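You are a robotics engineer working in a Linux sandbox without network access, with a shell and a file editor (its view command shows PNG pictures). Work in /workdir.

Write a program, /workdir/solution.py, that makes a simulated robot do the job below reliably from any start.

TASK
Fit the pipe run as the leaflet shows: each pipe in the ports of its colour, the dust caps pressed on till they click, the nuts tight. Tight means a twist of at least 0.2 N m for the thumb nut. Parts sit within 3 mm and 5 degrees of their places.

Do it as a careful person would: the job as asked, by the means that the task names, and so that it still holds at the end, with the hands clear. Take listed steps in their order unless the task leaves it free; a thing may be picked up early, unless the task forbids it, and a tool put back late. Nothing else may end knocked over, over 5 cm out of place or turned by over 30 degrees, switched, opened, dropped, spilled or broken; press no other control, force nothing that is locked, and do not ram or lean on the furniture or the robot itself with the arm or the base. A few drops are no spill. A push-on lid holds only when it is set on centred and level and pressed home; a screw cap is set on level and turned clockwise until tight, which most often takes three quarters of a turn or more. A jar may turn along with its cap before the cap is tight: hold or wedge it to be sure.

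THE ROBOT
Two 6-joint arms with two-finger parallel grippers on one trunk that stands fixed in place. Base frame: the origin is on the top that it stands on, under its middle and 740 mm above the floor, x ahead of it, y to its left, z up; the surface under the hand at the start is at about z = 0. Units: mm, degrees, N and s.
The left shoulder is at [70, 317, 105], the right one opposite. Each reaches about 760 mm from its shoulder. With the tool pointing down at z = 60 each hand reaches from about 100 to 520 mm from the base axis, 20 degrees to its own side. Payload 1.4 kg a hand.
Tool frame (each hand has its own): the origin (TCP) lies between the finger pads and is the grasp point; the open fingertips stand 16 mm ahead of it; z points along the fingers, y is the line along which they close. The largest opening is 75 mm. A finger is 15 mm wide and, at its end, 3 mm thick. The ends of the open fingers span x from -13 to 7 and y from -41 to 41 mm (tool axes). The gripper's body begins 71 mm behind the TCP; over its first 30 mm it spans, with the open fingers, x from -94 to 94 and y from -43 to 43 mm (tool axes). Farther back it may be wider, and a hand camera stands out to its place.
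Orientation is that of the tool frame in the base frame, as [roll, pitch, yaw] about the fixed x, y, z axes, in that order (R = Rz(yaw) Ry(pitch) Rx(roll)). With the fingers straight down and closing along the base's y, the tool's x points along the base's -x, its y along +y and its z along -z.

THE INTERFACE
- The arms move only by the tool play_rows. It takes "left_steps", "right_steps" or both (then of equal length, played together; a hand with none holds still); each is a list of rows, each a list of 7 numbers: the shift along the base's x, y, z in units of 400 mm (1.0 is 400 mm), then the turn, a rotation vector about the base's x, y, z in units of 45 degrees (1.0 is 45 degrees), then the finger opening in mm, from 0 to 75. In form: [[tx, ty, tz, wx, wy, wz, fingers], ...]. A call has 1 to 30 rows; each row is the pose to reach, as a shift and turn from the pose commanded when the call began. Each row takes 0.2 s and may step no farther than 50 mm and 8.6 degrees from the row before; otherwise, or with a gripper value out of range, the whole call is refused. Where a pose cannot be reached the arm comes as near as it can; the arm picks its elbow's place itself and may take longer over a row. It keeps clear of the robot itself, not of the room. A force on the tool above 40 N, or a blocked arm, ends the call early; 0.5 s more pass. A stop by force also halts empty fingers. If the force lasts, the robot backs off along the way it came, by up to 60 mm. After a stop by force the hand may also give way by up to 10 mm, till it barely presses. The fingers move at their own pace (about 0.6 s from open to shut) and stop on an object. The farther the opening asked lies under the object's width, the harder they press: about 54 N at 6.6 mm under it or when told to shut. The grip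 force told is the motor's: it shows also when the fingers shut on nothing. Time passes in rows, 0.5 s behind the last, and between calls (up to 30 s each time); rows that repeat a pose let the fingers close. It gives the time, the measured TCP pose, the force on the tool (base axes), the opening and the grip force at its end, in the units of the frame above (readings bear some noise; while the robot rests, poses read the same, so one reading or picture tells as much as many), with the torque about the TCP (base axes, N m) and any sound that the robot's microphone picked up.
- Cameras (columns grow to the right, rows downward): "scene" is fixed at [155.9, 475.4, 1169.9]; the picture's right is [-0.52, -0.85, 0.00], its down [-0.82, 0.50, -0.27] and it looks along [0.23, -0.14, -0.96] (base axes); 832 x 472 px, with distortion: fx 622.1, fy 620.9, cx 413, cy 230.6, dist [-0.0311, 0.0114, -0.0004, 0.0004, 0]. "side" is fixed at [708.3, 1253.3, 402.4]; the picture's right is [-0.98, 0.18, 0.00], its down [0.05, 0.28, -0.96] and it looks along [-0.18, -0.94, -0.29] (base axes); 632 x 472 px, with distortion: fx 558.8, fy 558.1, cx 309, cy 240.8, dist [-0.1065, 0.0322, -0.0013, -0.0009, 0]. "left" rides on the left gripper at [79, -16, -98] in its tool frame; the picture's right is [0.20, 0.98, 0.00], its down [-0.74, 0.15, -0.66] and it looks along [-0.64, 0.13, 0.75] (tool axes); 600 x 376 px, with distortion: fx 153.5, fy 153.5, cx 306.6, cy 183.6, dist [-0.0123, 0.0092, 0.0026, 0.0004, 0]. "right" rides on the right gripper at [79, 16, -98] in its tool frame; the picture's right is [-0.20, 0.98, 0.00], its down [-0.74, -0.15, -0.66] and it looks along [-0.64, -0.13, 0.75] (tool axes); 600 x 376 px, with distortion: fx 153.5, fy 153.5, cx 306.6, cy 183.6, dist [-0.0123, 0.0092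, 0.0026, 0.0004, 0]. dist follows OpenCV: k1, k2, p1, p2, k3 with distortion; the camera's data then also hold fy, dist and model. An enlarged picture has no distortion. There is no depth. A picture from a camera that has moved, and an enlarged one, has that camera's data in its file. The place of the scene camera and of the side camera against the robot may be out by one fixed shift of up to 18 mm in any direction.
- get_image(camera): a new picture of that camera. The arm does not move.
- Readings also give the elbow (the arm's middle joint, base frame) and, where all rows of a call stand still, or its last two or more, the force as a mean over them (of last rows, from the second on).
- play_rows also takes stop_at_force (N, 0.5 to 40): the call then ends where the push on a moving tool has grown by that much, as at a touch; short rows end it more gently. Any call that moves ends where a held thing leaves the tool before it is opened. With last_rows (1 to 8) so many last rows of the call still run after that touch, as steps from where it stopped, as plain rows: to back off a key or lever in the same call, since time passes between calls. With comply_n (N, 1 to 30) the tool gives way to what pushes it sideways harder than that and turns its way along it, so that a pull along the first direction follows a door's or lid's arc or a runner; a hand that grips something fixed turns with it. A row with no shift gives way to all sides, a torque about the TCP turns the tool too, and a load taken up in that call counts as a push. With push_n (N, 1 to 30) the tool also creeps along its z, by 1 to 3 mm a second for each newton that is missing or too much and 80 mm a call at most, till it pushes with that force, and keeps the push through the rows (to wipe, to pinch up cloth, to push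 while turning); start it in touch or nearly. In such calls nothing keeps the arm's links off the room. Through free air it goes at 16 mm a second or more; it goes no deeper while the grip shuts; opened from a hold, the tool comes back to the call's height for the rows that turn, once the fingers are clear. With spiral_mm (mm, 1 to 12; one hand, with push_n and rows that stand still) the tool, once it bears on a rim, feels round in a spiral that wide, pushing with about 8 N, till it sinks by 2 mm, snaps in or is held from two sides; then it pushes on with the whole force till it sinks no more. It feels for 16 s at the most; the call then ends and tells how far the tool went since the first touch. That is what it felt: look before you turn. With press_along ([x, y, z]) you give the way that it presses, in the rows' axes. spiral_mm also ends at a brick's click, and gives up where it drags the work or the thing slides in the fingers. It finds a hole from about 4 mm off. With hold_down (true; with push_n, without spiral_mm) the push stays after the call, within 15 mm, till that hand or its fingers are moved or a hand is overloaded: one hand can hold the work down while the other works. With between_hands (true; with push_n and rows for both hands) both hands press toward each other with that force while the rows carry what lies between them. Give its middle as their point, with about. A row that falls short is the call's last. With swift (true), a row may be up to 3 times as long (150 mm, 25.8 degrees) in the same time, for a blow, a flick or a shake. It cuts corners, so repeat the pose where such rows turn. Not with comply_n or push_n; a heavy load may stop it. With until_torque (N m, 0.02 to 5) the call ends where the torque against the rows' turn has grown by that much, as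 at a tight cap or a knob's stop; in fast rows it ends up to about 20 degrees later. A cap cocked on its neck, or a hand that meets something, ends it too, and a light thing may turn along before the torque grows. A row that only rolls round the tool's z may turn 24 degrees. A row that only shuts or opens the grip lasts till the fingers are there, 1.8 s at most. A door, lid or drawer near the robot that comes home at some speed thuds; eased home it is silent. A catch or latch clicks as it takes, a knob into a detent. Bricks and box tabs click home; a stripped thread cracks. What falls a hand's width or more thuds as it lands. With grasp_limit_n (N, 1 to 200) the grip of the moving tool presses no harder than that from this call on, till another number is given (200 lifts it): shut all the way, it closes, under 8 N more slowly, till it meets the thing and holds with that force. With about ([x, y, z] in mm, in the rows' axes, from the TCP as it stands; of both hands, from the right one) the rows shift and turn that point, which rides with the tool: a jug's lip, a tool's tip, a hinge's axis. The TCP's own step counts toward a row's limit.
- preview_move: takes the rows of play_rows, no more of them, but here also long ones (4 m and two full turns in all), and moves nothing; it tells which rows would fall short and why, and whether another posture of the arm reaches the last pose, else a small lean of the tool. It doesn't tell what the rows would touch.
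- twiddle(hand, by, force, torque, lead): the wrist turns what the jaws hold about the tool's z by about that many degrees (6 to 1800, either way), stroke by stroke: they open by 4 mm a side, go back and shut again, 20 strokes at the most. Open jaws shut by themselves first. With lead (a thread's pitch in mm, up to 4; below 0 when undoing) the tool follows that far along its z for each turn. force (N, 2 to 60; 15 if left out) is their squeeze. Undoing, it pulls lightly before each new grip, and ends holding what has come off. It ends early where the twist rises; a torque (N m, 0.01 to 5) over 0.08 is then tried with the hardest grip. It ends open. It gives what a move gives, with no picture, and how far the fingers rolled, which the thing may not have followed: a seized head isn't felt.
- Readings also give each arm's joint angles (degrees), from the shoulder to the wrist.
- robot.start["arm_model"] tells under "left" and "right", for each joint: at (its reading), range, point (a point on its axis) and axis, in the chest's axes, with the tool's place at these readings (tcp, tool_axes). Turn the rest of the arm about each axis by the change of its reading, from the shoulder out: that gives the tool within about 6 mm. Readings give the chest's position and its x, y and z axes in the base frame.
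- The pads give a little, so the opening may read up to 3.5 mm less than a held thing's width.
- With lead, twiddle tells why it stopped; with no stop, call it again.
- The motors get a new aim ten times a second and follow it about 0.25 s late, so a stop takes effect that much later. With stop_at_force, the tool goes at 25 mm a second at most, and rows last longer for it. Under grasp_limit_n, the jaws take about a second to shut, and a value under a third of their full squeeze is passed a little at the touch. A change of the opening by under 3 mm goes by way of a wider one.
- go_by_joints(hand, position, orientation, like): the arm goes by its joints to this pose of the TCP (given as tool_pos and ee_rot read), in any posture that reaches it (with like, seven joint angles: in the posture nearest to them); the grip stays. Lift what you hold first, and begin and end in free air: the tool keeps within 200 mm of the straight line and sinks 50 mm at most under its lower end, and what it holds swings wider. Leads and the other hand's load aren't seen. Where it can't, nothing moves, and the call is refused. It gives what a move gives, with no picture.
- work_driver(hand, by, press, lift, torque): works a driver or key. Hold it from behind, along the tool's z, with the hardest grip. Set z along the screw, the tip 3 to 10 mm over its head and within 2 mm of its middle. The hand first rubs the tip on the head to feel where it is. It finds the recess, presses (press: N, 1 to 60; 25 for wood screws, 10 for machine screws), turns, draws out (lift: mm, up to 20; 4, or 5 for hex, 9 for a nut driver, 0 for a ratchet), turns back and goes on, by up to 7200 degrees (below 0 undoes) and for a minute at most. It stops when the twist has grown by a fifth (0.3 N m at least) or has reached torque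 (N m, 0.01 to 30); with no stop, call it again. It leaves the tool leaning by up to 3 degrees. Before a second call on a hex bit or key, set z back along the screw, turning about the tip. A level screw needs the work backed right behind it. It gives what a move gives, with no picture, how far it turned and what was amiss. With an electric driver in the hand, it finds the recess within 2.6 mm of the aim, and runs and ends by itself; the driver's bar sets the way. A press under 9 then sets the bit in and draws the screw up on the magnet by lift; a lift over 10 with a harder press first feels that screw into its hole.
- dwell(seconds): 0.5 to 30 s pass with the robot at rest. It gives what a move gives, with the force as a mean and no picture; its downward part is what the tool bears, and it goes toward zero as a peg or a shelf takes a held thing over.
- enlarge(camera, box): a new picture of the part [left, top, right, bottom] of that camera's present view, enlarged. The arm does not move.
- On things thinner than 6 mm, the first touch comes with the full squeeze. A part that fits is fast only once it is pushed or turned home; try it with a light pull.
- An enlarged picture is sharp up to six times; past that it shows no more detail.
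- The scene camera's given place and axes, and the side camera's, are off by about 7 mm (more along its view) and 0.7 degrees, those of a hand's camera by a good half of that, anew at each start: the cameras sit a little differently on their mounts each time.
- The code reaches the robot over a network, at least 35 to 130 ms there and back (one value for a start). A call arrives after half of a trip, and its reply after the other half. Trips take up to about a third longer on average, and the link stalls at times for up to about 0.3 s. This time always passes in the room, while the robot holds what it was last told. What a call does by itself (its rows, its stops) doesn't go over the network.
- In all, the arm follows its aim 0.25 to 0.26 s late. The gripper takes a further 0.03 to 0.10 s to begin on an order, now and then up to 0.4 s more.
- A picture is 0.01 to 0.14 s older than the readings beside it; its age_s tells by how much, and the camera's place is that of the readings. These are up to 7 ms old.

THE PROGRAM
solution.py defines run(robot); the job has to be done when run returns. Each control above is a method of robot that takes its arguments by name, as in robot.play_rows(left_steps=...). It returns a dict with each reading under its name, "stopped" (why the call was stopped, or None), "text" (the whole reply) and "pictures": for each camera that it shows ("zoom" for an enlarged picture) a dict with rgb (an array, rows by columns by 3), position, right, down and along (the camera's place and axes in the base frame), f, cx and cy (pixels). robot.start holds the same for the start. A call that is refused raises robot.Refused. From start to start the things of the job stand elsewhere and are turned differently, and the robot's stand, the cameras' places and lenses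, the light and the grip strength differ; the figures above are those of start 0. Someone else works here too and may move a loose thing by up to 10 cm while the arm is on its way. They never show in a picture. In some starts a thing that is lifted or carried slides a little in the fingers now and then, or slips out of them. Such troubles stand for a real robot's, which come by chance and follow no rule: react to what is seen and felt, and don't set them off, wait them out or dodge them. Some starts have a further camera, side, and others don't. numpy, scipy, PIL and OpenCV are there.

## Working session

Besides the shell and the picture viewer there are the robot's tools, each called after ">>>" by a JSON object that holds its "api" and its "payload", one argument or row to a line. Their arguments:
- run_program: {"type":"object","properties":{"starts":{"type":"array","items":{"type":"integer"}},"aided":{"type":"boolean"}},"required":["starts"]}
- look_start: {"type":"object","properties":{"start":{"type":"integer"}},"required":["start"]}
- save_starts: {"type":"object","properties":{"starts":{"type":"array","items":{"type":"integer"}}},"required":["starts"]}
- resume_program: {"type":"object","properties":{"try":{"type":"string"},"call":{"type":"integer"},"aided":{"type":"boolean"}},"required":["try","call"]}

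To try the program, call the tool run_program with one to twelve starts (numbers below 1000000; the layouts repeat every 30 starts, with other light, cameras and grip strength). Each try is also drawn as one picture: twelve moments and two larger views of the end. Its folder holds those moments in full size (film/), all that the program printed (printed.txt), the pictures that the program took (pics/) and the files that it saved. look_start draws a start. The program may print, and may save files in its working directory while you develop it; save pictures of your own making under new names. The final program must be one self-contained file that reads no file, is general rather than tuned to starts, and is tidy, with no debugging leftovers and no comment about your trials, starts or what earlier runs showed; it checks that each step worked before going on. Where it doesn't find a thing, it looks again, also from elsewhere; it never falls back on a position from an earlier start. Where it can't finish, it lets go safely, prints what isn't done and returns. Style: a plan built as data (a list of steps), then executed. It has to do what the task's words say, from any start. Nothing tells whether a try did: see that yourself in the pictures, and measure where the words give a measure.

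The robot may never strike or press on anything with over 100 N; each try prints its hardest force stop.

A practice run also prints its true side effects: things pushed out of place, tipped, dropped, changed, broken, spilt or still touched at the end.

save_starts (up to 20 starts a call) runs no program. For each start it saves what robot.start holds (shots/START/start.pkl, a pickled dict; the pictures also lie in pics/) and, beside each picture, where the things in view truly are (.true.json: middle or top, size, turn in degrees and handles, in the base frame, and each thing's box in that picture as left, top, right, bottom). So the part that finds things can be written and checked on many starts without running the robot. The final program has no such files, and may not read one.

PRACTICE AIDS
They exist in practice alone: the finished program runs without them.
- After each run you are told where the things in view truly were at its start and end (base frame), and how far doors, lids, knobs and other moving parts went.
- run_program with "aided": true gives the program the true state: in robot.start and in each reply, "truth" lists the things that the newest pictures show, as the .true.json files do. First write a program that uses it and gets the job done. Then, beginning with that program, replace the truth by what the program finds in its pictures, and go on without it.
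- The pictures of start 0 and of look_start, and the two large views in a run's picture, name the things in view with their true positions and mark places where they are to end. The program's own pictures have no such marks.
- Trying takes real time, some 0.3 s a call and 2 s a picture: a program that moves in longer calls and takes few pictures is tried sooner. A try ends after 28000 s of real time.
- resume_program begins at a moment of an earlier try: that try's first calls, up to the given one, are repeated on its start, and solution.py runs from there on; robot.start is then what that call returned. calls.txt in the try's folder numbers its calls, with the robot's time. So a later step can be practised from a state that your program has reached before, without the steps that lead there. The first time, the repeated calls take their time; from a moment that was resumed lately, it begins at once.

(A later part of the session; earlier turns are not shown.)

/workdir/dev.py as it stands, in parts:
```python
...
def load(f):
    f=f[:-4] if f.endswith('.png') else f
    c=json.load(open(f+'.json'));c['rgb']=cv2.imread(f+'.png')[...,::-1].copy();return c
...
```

```bash
cd /workdir && sed -n '/SNAP cap/,$p' runs/010_start2/log.txt | grep -v shows | cut -c1-190 | sed 's/  */ /g' | head -75
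```

```text
[57 74s] SNAP cap
[57 74s] plan dust cap direct right 5.25 relay None
[57 74s] carry right [0. 0. 0.] [ 0. 0. 20.5]
[61 90s] correct r dust cap pic [61] ok sup 0.66 n 53 moved [-0.3 -3.8 0.1 0. 0. -0. ] at [ 383. -611. 0.]
[62 93s] grasp miss [1.19 1.14 3.69 0.48 0.37 0.31]
[63 94s] grasp miss [ 0.99 1.94 -1.07 -0.18 0.35 0.22]
[64 95s] grasp miss [ 0.92 2.27 -2.41 -0.71 0.41 -0.02]
[66 98s] closed 16.90 54.90 off [-1.2 0. -1.62 -0. -0.31 0. ]
[71 106s] correct r dust cap pic [71] ok sup 0.40 n 70 moved [ 0.3 0.1 -0.1 0. -0.2 -0. ] at [362. -68. 56.]
[71 106s] correct r base plate pic [70] ok sup 0.79 n 856 moved [ 5.2 6.6 3.7 -0.2 -0.2 -0. ] at [ 311. -224. 4.]
[74 108s] correct r dust cap pic [74] ok sup 0.35 n 70 moved [ 0.1 -0. -0.1 0. -0.2 0. ] at [363. -71. 50.]
[74 108s] correct r base plate pic [73] ok sup 0.81 n 829 moved [-0.1 0.1 -0.2 -0. -0. 0.1] at [ 305. -220. -0.]
[74 108s] hover [-0.9 -0.96 16.95]
[75 110s] step 14.80 change [-0. 0.3 -0. -0.32 -0.07 -0.29] miss [ 0.05 0.3 16.02] lag [-0.32 1.25 0.55 -0.47 -0.66 -0.73] F [-0.5 -0.3 2.4] 
[76 111s] step 14.80 change [-0. 0.19 0. 0.01 -0.04 0.06] miss [-0.18 -0. 13.42] lag [-0.32 1.05 0.51 -0.43 -0.51 0.65] F [-1.4 -0.8 1.6] 
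[78 111s] correct r dust cap pic [78] ok sup 0.37 n 70 moved [ 0.1 -0. -0.1 0. -0.2 0. ] at [364. -70. 46.]
[78 111s] correct r base plate pic [77] ok sup 0.80 n 826 moved [ 0. 0.2 -0. 0. -0. 0. ] at [ 305. -220. 0.]
[78 111s] hover [-0.2 -0.07 13.42]
[79 113s] step 11.42 change [-0. 0.3 0. -0.1 -0.04 -0.07] miss [-0.21 0.07 10.61] lag [-0.32 0.92 0.51 -0.44 -0.55 -0.42] F [-2. -0.2 2. ] 
[80 114s] step 8.61 change [-0. 0.29 0. -0.08 -0.06 -0.02] miss [ 0.4 -0.21 9.06] lag [-0.25 1.21 0.18 -0.14 -0.56 -0.42] F [0.4 0.8 2.4] 
[81 116s] step 7.06 change [ 0. 0.32 0. -0.03 0.11 -0.2 ] miss [ 0.44 -0.02 8.54] lag [-0.25 1.42 0.21 -0.14 0.71 -0.58] F [-1.2 -0.4 2.3] 
[82 117s] step 6.54 change [ 0. 0.32 0. 0. 0.1 -0.13] miss [ 0.02 -0.31 4.33] lag [-0.25 1.08 0.21 -0.14 0.8 -0.35] F [-3.4 -2.6 0.7] 
[84 118s] step 1.33 change [ 0. 0.45 0. -0.13 0.05 -0.24] miss [ 0.16 -0.09 2.21] lag [-0.25 1.17 0.28 -0.63 0.86 -0.63] F [ 0.1 -1.2 2.4] 
[85 119s] step -0.79 change [ 0. 0.46 0. -0.09 0.04 -0.17] miss [0.35 0.03 1.58] lag [-0.24 1.63 0.15 -0.53 0.51 -0.79] F [ 0.2 -0.3 2.2] 
[86 121s] step -1.42 change [ 0. 0.46 0. -0.05 0.06 -0.15] miss [ 0.17 -0.07 -0.08] lag [-0.24 1.83 0.15 -0.58 0.57 -0.75] F [-2.6 -2.4 3.2] 
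[87 122s] step -3.08 change [ 0. 0.46 0. -0.09 0.04 -0.17] miss [ 0.72 -0.19 0. ] lag [-0.17 2.28 0.19 -0.67 0.51 -0.89] F [-2.6 -2.2 4.1] 
[88 123s] step -3.00 change [ 0. 0.48 0. -0.02 0.18 -0.27] miss [ 0.69 0.06 -0.29] lag [-0.17 2.63 0.3 -0.57 0.67 -0.85] F [-3.7 -4.4 5.9] 
[89 124s] step -3.29 change [ 0. 0.47 0. 0. 0.13 -0.18] miss [ 0.25 0.19 -1.54] lag [-0.17 2.53 0.85 -0.98 0.69 -0.89] F [-5.3 -4.4 4.9] 
[90 126s] step -4.54 change [ 0. 0.46 0. -0.05 0.02 -0.09] miss [-0.06 0.49 -1.53] lag [-0.13 2.97 0.58 -1.04 0.3 -0.95] F [-3.4 -2.8 6.9] 
[91 127s] step -4.53 change [-0. 0.45 0. -0.06 -0.1 0.04] miss [-0.12 0.31 -1.61] lag [-0.13 3.19 0.87 -1.39 -0.69 0.49] F [-5.2 -3.3 6.9] 
[92 128s] step -4.61 change [-0. 0.44 0. -0.09 -0.08 -0.01] miss [-0.09 0.28 -1.66] lag [-0.13 3.63 0.58 -1.48 -0.78 0.43] F [-4.8 -2.3 8.5] 
[93 129s] step -4.66 change [-0. 0.45 0. -0.09 -0.07 -0.02] miss [-0.03 0.28 -2.19] lag [-0.13 3.71 0.98 -1.91 -0.85 0.35] F [-5.1 -4.5 9.1] 
[94 130s] step -5.19 change [-0. 0.45 0. -0.08 -0.06 -0.03] miss [ 0.02 0.33 -2.03] lag [-0.13 3.74 1.24 -2.59 -0.91 0.31] F [-5.5 -5.4 10.6] 
[95 132s] step -5.03 change [-0. 0.45 0. -0.07 -0.06 -0.02] miss [-0. 0.4 -2.04] lag [-0.13 3.76 1.2 -3.15 -1.07 -0.25] F [-6.4 -4.6 11.2] 
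[96 133s] step -5.04 change [-0. 0.45 0. -0.06 -0.07 0.01] miss [-0.12 0.51 -2.16] lag [-0.13 3.72 1.26 -3.83 -1.21 -0.35] F [-5.9 -4.3 9.9] 
[97 134s] step -5.16 change [-0. 0.44 0. -0.06 -0.12 0.06] miss [-0.03 0.04 -2.28] lag [-0.06 3.77 1.11 -4.38 -1.43 0.07] F [-3.9 -3.7 10.6] 
[102 138s] correct r dust cap pic [102] ok sup 0.70 n 61 moved [-1. 0.1 -0.8 0. 0. 0. ] at [363. -70. 32.]
[102 138s] SNAP cap
[102 138s] plan dust cap direct right 6.90 relay None
[102 138s] carry right [ 0. -20. 0.] [-3.08 0. 21.93]
[106 148s] correct r dust cap pic [106] ok sup 0.53 n 60 moved [-1.1 0.3 -2.1 0.2 0.1 0.1] at [ 388. -701. -2.]
[108 149s] correct r dust cap pic [108] ok sup 0.61 n 64 moved [-0.9 -2.4 -0.7 0. -0. 0. ] at [ 387. -704. -1.]
[109 152s] grasp miss [ 1.73 -0.54 5.1 0.12 0.39 0.35]
[110 153s] grasp miss [ 1.45 0.17 0.19 0.01 0.39 -0.03]
[111 154s] closed 16.70 54.40 off [ 1.45 0. 0.19 0. 0.39 -0. ]
[116 161s] correct r dust cap pic [116] ok sup 0.46 n 63 moved [ 0.6 -0.2 0.7 -0.2 -0.1 -0. ] at [ 367. -367. 58.]
[116 161s] correct r base plate pic [115] ok sup 0.81 n 649 moved [ 0.7 -1.8 0.9 -0. 0. 0.1] at [ 303. -221. 1.]
[119 163s] correct r dust cap pic [119] ok sup 0.43 n 62 moved [ 0.1 -0.1 -0.1 -0.1 0.1 -0. ] at [ 367. -367. 50.]
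[119 163s] correct r base plate pic [118] ok sup 0.82 n 662 moved [-0.5 -0.1 -0.3 -0. -0.1 -0.1] at [ 305. -220. -0.]
[119 163s] hover [-0.62 -0.21 16.28]
[120 164s] step 14.80 change [ 0. 0.3 0. -0.2 0.05 -0.09] miss [-0.01 0.19 14.91] lag [-0.32 0.6 0.62 -0.9 0.76 -0.65] F [-0.6 0.1 2.4] 
[122 164s] correct r dust cap pic [122] ok sup 0.45 n 63 moved [ 0.1 -0.1 -0. -0. 0.1 -0. ] at [ 368. -367. 48.]
[122 164s] correct r base plate pic [121] ok sup 0.82 n 663 moved [ 0. -0.2 -0.2 -0.1 -0.1 0.1] at [ 304. -220. -0.]
[122 164s] hover [-0.02 0.02 15.06]
[123 166s] step 12.91 change [-0. 0.41 0. -0.09 -0. 0.02] miss [ 1.14 -0.03 15.15] lag [-0.31 1.02 0.54 -0.7 0.5 -0.46] F [-1. -0.3 2.9] 
[124 167s] step 13.15 change [-0. 0.35 0. 0.18 -0.01 0. ] miss [ 0.75 0.02 12.98] lag [-0.31 0.95 0.54 0.72 0.5 -0.42] F [-0.4 -0.3 2.6] 
[125 168s] step 10.98 change [-0. 0.36 0. 0.08 -0.01 0.02] miss [ 0.26 0.09 10.74] lag [-0.31 0.9 0.53 0.81 0.49 -0.42] F [-0.8 0.4 1.9] 
[126 170s] step 8.74 change [-0. 0.38 0. -0.03 -0.02 0.05] miss [ 0.19 0.09 10.35] lag [-0.31 1.21 0.53 0.47 0.49 0.64] F [-1.2 0.3 1.6] 
[127 171s] step 8.35 change [-0. 0.38 0. -0.05 -0.02 0.05] miss [0.11 0.1 9.93] lag [-0.31 1.51 0.53 -0.59 0.49 0.69] F [-3. 1.1 4.2] 
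[128 172s] step 7.93 change [-0. 0.38 0. -0.07 -0.02 0.05] miss [0.16 0.04 9.73] lag [-0.3 1.84 0.54 -0.65 0.47 0.69] F [-4.7 1. 5.3] 
[129 173s] step 7.73 change [-0. 0.38 0. -0.05 -0.01 0.03] miss [ 2.15 -0.08 2.39] lag [-0.3 0.72 0.55 0.09 0.47 0.45] F [-0.4 0.5 1.5] 
[131 175s] step -0.54 change [-0. 0.52 0. 0.31 -0.01 -0.01] miss [ 1.9 -0.47 1.07] lag [-0.23 0.98 0.55 0.9 0.42 0.24] F [-0.2 1. 1.1] 
[132 176s] step -1.93 change [ 0. 0.53 0. 0.28 0.07 -0.18] miss [ 1.73 -0.42 -0.54] lag [-0.23 1.18 0.56 1.2 0.66 -0.73] F [-1.6 0.3 2.2] 
[133 177s] step -3.54 change [ 0. 0.53 0. 0.23 0.06 -0.16] miss [ 1.83 -0.11 -0.54] lag [-0.23 1.71 0.56 1.46 0.69 -0.65] F [-0.4 -0.5 3.3] 
[134 178s] step -3.54 change [ 0. 0.53 0. 0.26 0. -0.02] miss [ 1.84 -0.08 -1.24] lag [-0.23 2.08 0.6 1.72 0.51 -0.47] F [-4.7 0.6 5.2] 
[135 180s] step -4.24 change [-0. 0.53 0. 0.26 -0.01 -0.01] miss [ 2.68 -0.18 -2.06] lag [-0.21 2.11 0.97 1.77 0.51 -0.43] F [-3.7 0.8 6.3] 
[136 181s] step -5.06 change [ 0. 0.51 0. 0.44 0. -0.04] miss [ 2.47 -0.16 -1.94] lag [-0.21 2.48 0.78 1.95 0.51 -0.47] F [-4.7 0. 6.7] 
[137 182s] step -4.94 change [ 0. 0.52 0. 0.4 0. -0.04] miss [ 2.18 -0.11 -2.23] lag [-0.21 2.53 1.1 1.73 0.51 -0.42] F [-4.6 1.1 7.6] 
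[138 183s] step -5.23 change [ 0. 0.53 0. 0.33 -0. -0.02] miss [ 2.18 -0.04 -2.14] lag [-0.21 2.93 0.76 1.85 0.51 -0.34] F [-5. 1.5 8.3] 
[139 184s] step -5.14 change [-0. 0.53 0. 0.33 -0.02 0.01] miss [ 2.2 -0.04 -2.17] lag [-0.21 3.07 1.04 1.69 0.51 -0.33] F [-4.8 0.8 9.6] 
[140 186s] step -5.17 change [-0. 0.53 0. 0.33 -0.02 0.02] miss [ 2.02 -0.03 -2.3 ] lag [-0.21 3.07 1.21 1.3 0.51 -0.33] F [-5.2 1.8 10.2] 
[141 187s] step -5.30 change [-0. 0.53 0. 0.29 -0.02 0.02] miss [ 2.03 -0.03 -2.33] lag [-0.21 3.22 1.04 1.1 0.51 -0.33] F [-5.6 1.9 9.8] 
[142 188s] step -5.33 change [-0. 0.54 0. 0.29 -0.02 0.02] miss [ 1.76 -0.01 -2.39] lag [-0.2 3.34 1.08 0.8 0.51 -0.26] F [-4.9 2.5 11.3] 
[143 189s] step -5.39 change [-0. 0.54 0. 0.23 -0.02 0.03] miss [ 1.79 -0.01 -2.54] lag [-0.2 3.3 1.27 0.31 0.51 -0.26] F [-5.5 1.2 10.8] 
[144 191s] step -5.54 change [-0. 0.54 0. 0.24 -0.02 0.03] miss [ 1.91 -0.04 -2.54] lag [-0.2 3.16 1.43 -0.09 0.51 -0.26] F [-6.1 2.1 10.5] 
```

View /workdir/runs/010_start2/film.png

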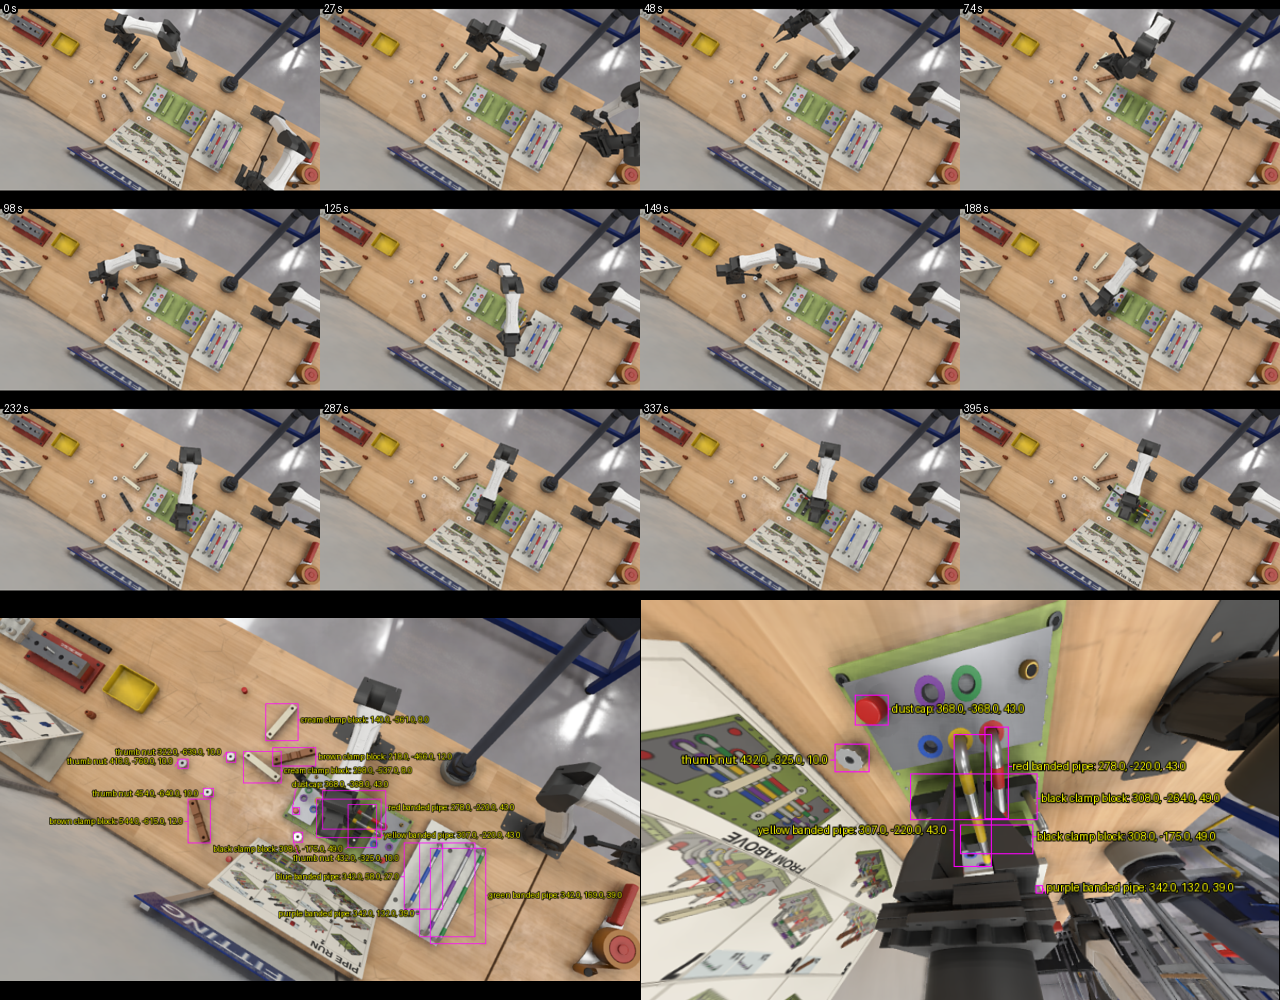

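```bash
cd /workdir && python3 - <<'E'
import pickle,re
for s in (2,5):
    P=pickle.load(open(f'runs/010_start{s}/log.pkl','rb'))['plays']
    print(P[-1]['text'])
    for p in P:
        if re.search('click|sound|heard|thud',p['text']): print(s,p['call'],[l for l in p['text'].split('\n') if re.search('click|sound|heard|thud',l)])
E
sed -n '/SNAP black/,$p' runs/010_start2/log.txt | grep -v shows | sed 's/change \[[^]]*\]//; s/lag \[[^]]*\]//; s/  */ /g' | awk 'NR<34 || /SNAP|hover|correct|grasp|closed|carry/' | cut -c1-140 | head -90; tail -22 runs/010_start5/log.txt | cut -c1-150 | grep -v step
```

```text
t: 394.6
left_tool_pos: [56.5, 452.3, 205.2]
left_ee_rot: [179.0, 25.5, -90.3]
left_force: [0.0, -0.5, 0.2]
left_moment: [-0.01, -0.03, -0.02]
left_grip_width: 19.9
left_grasp_force: 0.1
left_joint angles: [-90.4, -35.4, 0.0, 110.5, 79.3, 90.7, -0.6]
left_elbow: [61.2, 169.5, 318.1]
right_tool_pos: [310.1, -300.8, 88.5]
right_ee_rot: [175.3, 0.1, -88.2]
right_force: [0.7, 0.0, -3.2]
right_moment: [-0.04, -0.06, 0.01]
right_grip_width: 20.9
right_grasp_force: 0.0
right_joint angles: [9.4, 0.6, 0.0, 112.5, 71.5, 89.3, -82.4]
right_elbow: [77.9, -295.6, 368.8]
right joints allow a turn about the tool's z of: [210.0, -30.0]
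chest position: [0.2, 0.1, 105.1]
chest axes: [[1.0, 0.0, 0.0], [0.0, 1.0, 0.0], [0.0, 0.0, 1.0]]
2 89 ['heard: snap']
2 135 ['heard: snap']
t: 194.4
left_tool_pos: [60.3, 449.9, 205.9]
left_ee_rot: [-179.4, 25.2, -89.2]
left_force: [1.3, 0.4, 2.2]
left_mean force: [0.82, 1.24, 2.87]
left_moment: [-0.06, 0.08, -0.03]
left_grip_width: 20.1
left_grasp_force: 0.2
left_joint angles: [-90.5, -35.5, 0.0, 110.3, 80.0, 89.6, 0.3]
left_elbow: [60.4, 167.3, 320.2]
right_tool_pos: [426.6, -228.2, 63.4]
right_ee_rot: [178.4, 21.6, -123.2]
right_force: [0.4, 0.0, 2.4]
right_mean force: [0.55, -0.33, 2.28]
right_moment: [0.05, 0.11, -0.06]
right_grip_width: 31.7
right_grasp_force: 0.1
right_joint angles: [8.3, 17.5, 0.0, 97.9, 51.3, 72.9, -46.8]
right_elbow: [158.3, -287.2, 356.9]
right joints allow a turn about the tool's z of: [170.0, -70.0]
chest position: [0.0, -0.0, 105.0]
chest axes: [[1.0, 0.0, 0.0], [0.0, 1.0, 0.0], [0.0, 0.0, 1.0]]
[149 195s] SNAP black
[149 195s] plan black block direct right 3.67 relay None
[149 195s] carry right [ 0. -8. 0.] [-1.25 0. 21.32]
[153 202s] correct r black block pic [153] ok sup 0.69 n 164 moved [-0.4 0.3 0.3 -0.1 -0.1 0.1] at [ 207. -663. 0.]
[154 204s] grasp miss [ 1.05 -0.77 2.68 -0.22 0.41 -0.19]
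[155 206s] grasp miss [ 0.3 -0.83 -0.73 0.23 0.17 0.16]
[156 207s] closed 21.20 55.10 off [ 0.3 -0. -0.73 0. 0.17 0. ]
[161 215s] correct r black block pic [161] ok sup 0.66 n 164 moved [-0.6 -0. -0.2 -0.2 -0.3 0. ] at [ 303. -175. 118.]
[161 215s] correct r base plate pic [160] ok sup 0.74 n 977 moved [ 0.7 -0.3 0.4 -0.1 -0.1 -0. ] at [ 304. -221. 0.]
[164 217s] correct r black block pic [164] ok sup 0.68 n 168 moved [-0. -0. 0. -0.1 0. -0. ] at [ 305. -175. 111.]
[164 217s] correct r base plate pic [163] ok sup 0.74 n 1031 moved [-0.3 0.1 -0. 0. 0. -0. ] at [ 305. -220. 0.]
[164 217s] hover [ 0.37 -0.49 71.87 0.37 -0.36 71.65]
[165 219s] step 70.00 miss [ 0.24 0.19 70.67 0.24 0.17 69.83] F [-0.7 0. 0.9] 
[167 219s] correct r black block pic [167] ok sup 0.69 n 170 moved [-0. -0. 0. -0.1 0. 0. ] at [ 304. -175. 109.]
[167 219s] correct r base plate pic [166] ok sup 0.74 n 1022 moved [ 0. 0.1 0.4 -0. -0. 0. ] at [ 305. -220. 0.]
[167 219s] hover [ 0.15 0.25 70.35 0.14 0.12 69.58]
[168 220s] step 68.25 miss [ 0.17 0.25 69.75 0.16 0.12 68.69] F [-0.8 0.7 0.6] 
[169 222s] step 67.22 miss [ 0.21 -0.35 68.43 0.19 0.08 66.74] F [0. 0.2 1.2] 
[170 223s] step 65.58 miss [ 0.33 0.13 66.84 0.31 0.07 64.39] F [-0.2 -0.1 1.6] 
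[171 224s] step 63.61 miss [ 0.24 0.08 65.75 0.2 0.01 62.83] F [-1. 0. 1.7] 
[172 225s] step 62.29 miss [ 0.2 0.08 64.44 0.15 -0.03 60.9 ] F [-0.5 0. 0.8] 
[173 226s] step 60.67 miss [ 0.3 0.19 62.98 0.22 -0.02 58.86] F [0.4 0.2 1.6] 
[176 231s] step -1.28 miss [ 0.28 -0.46 0.46 0.28 -0.76 -0.02] F [-1.2 -0.1 3.1] 
[177 232s] step -2.78 miss [ 0.32 -0.4 0.28 0.31 -0.54 -0.33] F [-3.4 -1.7 4.3] 
[178 234s] step -3.03 miss [ 0.78 -0.59 0.21 0.78 -0.3 -0.44] F [-6.8 -2.2 5.6] 
[179 235s] step -3.12 miss [ 1.16 -0.4 0.24 1.16 -0.13 -0.58] F [-6.3 -2.3 8. ] 
[180 236s] step -3.17 miss [ 1.02 0.28 -0.09 1.01 -0.09 -1.51] F [-5.8 -2.3 8.4] 
[181 237s] step -3.80 miss [ 1.04 0.23 0.23 1.01 -0.05 -2.2 ] F [-5.1 -1.6 9.9] 
[182 238s] step -3.99 miss [ 1.04 0.04 0.58 1.01 0.04 -2.17] F [-4.6 -1.2 11.1] 
[187 243s] correct r black block pic [187] ok sup 0.60 n 103 moved [ 1.7 -0.2 -0.3 -0.2 -0.1 -0.2] at [ 306. -175. 39.]
[187 243s] SNAP black
[187 243s] plan black block direct right 3.55 relay None
[187 243s] carry right [ 0. -4. 0.] [-0.63 0. 20.95]
[191 251s] correct r black block pic [191] ok sup 0.63 n 173 moved [ 0.6 -0.2 1. -0.1 -0.1 -0.1] at [ 418. -497. 1.]
[192 254s] grasp miss [-0.34 -0.24 2.82 0.22 -0.14 0.07]
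[193 255s] grasp miss [-0.18 -0.32 -0.11 0.16 -0.01 -0.24]
[194 256s] closed 21.50 54.90 off [-0.18 -0. -0.11 0. -0.01 -0. ]
[199 264s] correct r black block pic [199] ok sup 0.59 n 165 moved [0. 0. 0.3 0.1 0.3 0.1] at [ 304. -264. 118.]
[199 264s] correct r base plate pic [198] ok sup 0.78 n 904 moved [ 0.6 -1.3 0.2 -0.2 -0.1 -0. ] at [ 303. -221. 0.]
[202 266s] correct r black block pic [202] ok sup 0.60 n 161 moved [ 0.1 -0. -0.1 -0. -0.1 -0.1] at [ 306. -264. 109.]
[202 266s] correct r base plate pic [201] ok sup 0.77 n 836 moved [-0.2 1. 0.3 0.1 0. -0. ] at [ 306. -220. 0.]
[202 266s] hover [-0.15 0.7 69.45 -0.16 0.23 68.64]
[205 268s] correct r black block pic [205] ok sup 0.54 n 161 moved [ 0. -0. -0. 0. -0. -0.] at [ 305. -265. 110.]
[205 268s] correct r base plate pic [204] ok sup 0.77 n 820 moved [-0.1 -0.1 0.1 -0. 0. 0. ] at [ 305. -220. 0.]
[205 268s] hover [-0.05 -0.19 70.59 -0.05 -0.22 70.88]
[222 289s] correct r black block pic [222] ok sup 0.63 n 123 moved [ 1.4 0.3 -0.4 -0.3 -0.2 0. ] at [ 307. -265. 39.]
[222 289s] SNAP red
[222 289s] carry right [ 7.99 -7.99 -0.56] [-21.97 -0.96 6.86]
[226 296s] correct r red pipe pic [226] ok sup 0.79 n 137 moved [ 2.3 -1.2 -1.3 0.4 -1.1 0.3] at [338. 94. 40.]
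[228 298s] correct r red pipe pic [228] ok sup 0.81 n 118 moved [-1.2 1.2 0.6 0.5 -0.1 0.3] at [337. 96. 41.]
[230 299s] correct r red pipe pic [230] ok sup 0.78 n 148 moved [ 0.7 -0.6 0.2 0. -0.2 -0.2] at [337. 95. 41.]
[232 303s] grasp miss [-0.91 -1.83 4.02 0.65 0.09 -0.16]
[233 304s] grasp miss [-2.05 -0.02 -2.42 -0.32 -0.59 0.07]
[234 305s] grasp miss [-1.38 0.94 -2.72 -0.49 -0.46 0.13]
[236 308s] closed 11.00 55.20 off [-0.31 0. -2.79 -0.36 -0.15 0. ]
[242 317s] correct r red pipe pic [242] ok sup 0.76 n 122 moved [-0.8 0.1 -0.2 -0.5 0.3 0. ] at [ 275. -222. 85.]
[242 317s] correct r base plate pic [241] ok sup 0.77 n 497 moved [ 0.6 -0.3 0. -0.2 0.1 0.1] at [ 304. -221. 0.]
[245 319s] correct r red pipe pic [245] ok sup 0.78 n 121 moved [-0. -0. 0.1 -0. -0.1 -0. ] at [ 276. -221. 75.]
[245 319s] correct r base plate pic [244] ok sup 0.77 n 545 moved [ 0.1 0.1 0.1 -0. -0. -0. ] at [ 305. -220. 0.]
[245 319s] hover [-0.79 -1.78 18.07 -0.79 -0.58 18.33]
[252 326s] correct r red pipe pic [252] ok sup 0.76 n 117 moved [-0. -0. 0. -0. 0. -0.] at [ 275. -221. 75.]
[252 326s] correct r base plate pic [251] ok sup 0.77 n 538 moved [-0.1 -0.4 -0.2 -0. -0. 0. ] at [ 304. -220. -0.]
[252 326s] hover [-0.05 -0.74 17.28 -0.06 -0.37 18.78]
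[270 346s] correct r red pipe pic [270] ok sup 0.81 n 123 moved [ 0.1 -1.1 0.2 0. 0.1 -0. ] at [ 276. -220. 57.]
[270 346s] SNAP yellow
[270 346s] carry right [0. 0. 0.] [-82. 0. 7.]
[274 355s] correct r yellow pipe pic [274] ok sup 0.70 n 144 moved [-1.5 -0.2 -1.4 0.9 0.7 0. ] at [340. -41. 35.]
[275 358s] grasp miss [ 0.5 0.2 1.13 0.02 0.26 -0.17]
[276 359s] closed 10.80 54.70 off [ 0.5 0. 1.13 0.02 0.26 -0. ]
[282 370s] correct r yellow pipe pic [282] ok sup 0.71 n 68 moved [-0.2 -0.4 0.7 -0.5 0.1 -0.1] at [ 304. -222. 84.]
[282 370s] correct r base plate pic [281] ok sup 0.77 n 671 moved [ 0.6 0.3 0.3 -0. 0. -0.1] at [ 305. -221. 0.]
[285 371s] correct r yellow pipe pic [285] ok sup 0.70 n 72 moved [-0.1 -0. 0.1 -0.1 0.1 0. ] at [ 305. -221. 75.]
[285 371s] correct r base plate pic [284] ok sup 0.77 n 620 moved [-0.3 0.1 0.1 0. 0. 0. ] at [ 305. -220. 0.]
[285 371s] hover [-0.83 -0.31 18.02 -0.84 0.65 17.23]
[292 378s] correct r yellow pipe pic [292] ok sup 0.71 n 71 moved [-0. -0.1 0. 0. 0. -0. ] at [ 305. -220. 74.]
[292 378s] correct r base plate pic [291] ok sup 0.78 n 627 moved [-0.2 -0. -0.1 -0. 0.1 0. ] at [ 305. -220. -0.]
[292 378s] hover [ 0.1 0.81 17.11 0.09 0.06 17.61]
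[307 395s] correct r yellow pipe pic [307] ok sup 0.69 n 118 moved [-0.6 -0.5 -0.6 0. 0.1 0.1] at [ 305. -221. 57.]
[43 60s] correct l tray pic [43] ok sup 0.88 n 147 moved [-4.2 -3.8 -5.3 -0.1  0.4  0. ] at [335. 300.  -5.]
[46 60s] shows green pipe (0.94 1.00) (0.00 1.00)
[46 60s] identify l green pipe pic [46] ok sup 0.86 n 113 moved [ 0.2 -1.8 -0.8 -0.2 -0.1  0.8] at [335. 370.  62.]
[47 60s] shows purple pipe (0.97 1.00) (0.00 1.00)
[47 60s] identify l purple pipe pic [47] ok sup 0.86 n 114 moved [ 0.5  1.3  0.2  0.5 -0.1  0.8] at [335. 333.  63.]
[53 75s] shows cream block (0.96 1.00) (0.00 1.00)
[53 75s] identify r cream block pic [53] ok sup 0.79 n 189 moved [-5.2 -3.3  0.9 -0.   0.3  2. ] at [ 158. -496.    1.]
[54 75s] shows dust cap (0.96 1.00) (0.00 1.00)
[54 75s] identify r dust cap pic [54] ok sup 0.68 n 33 moved [-0.4  2.2 -0.9  0.   0.  -0. ] at [ 414. -521.   -1.]
[55 75s] shows dust cap (0.09 1.00) (0.00 1.00)
[55 75s] identify r dust cap pic [55] NO sup 0.73 n 31 moved [-1.5  7.1 -1.3 -0.  -0.  -0. ] at [ 228. -486.   -1.]
[71 116s] correct l base plate pic [71] ok sup 0.75 n 839 moved [ 0.1  0.5  1.3 -0.1 -0.2  0. ] at [305. -19.   1.]
[80 129s] shows dust cap (0.13 1.00) (0.00 1.00)
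[80 129s] identify r dust cap pic [80] NO sup 0.74 n 29 moved [-6.2 -2.3 -0.3  0.  -0.1 -0. ] at [ 226. -487.   -0.]
[90 160s] correct r base plate pic [90] ok sup 0.66 n 508 moved [ 3.2  0.7  2.2  0.2 -0.1 -0.2] at [305. -22.   2.]
[102 182s] shows dust cap (0.51 1.00) (0.00 1.00)
[102 182s] identify r dust cap pic [102] ok sup 0.73 n 26 moved [-4.2 -3.2 -0.6  0.  -0.  -0. ] at [ 230. -480.   -1.]
[102 182s] SNAP cap
[102 182s] plan dust cap direct right 8.01 relay None
[102 182s] carry right [  0. -24.   0.] [-3.66  0.   21.96]
[106 194s] shows dust cap (0.28 1.00) (0.00 0.75)
[106 194s] correct r dust cap pic [106] NO sup 0.54 n 55 moved [ 2.7 -1.5 -2.4  0.1  0.1  0.1] at [ 446. -207.   -2.]
```

```bash
cd /workdir && python3 view.py 010_start2 correct n=60:300 c=5 s=0.52 m=40
```

```text
40
```

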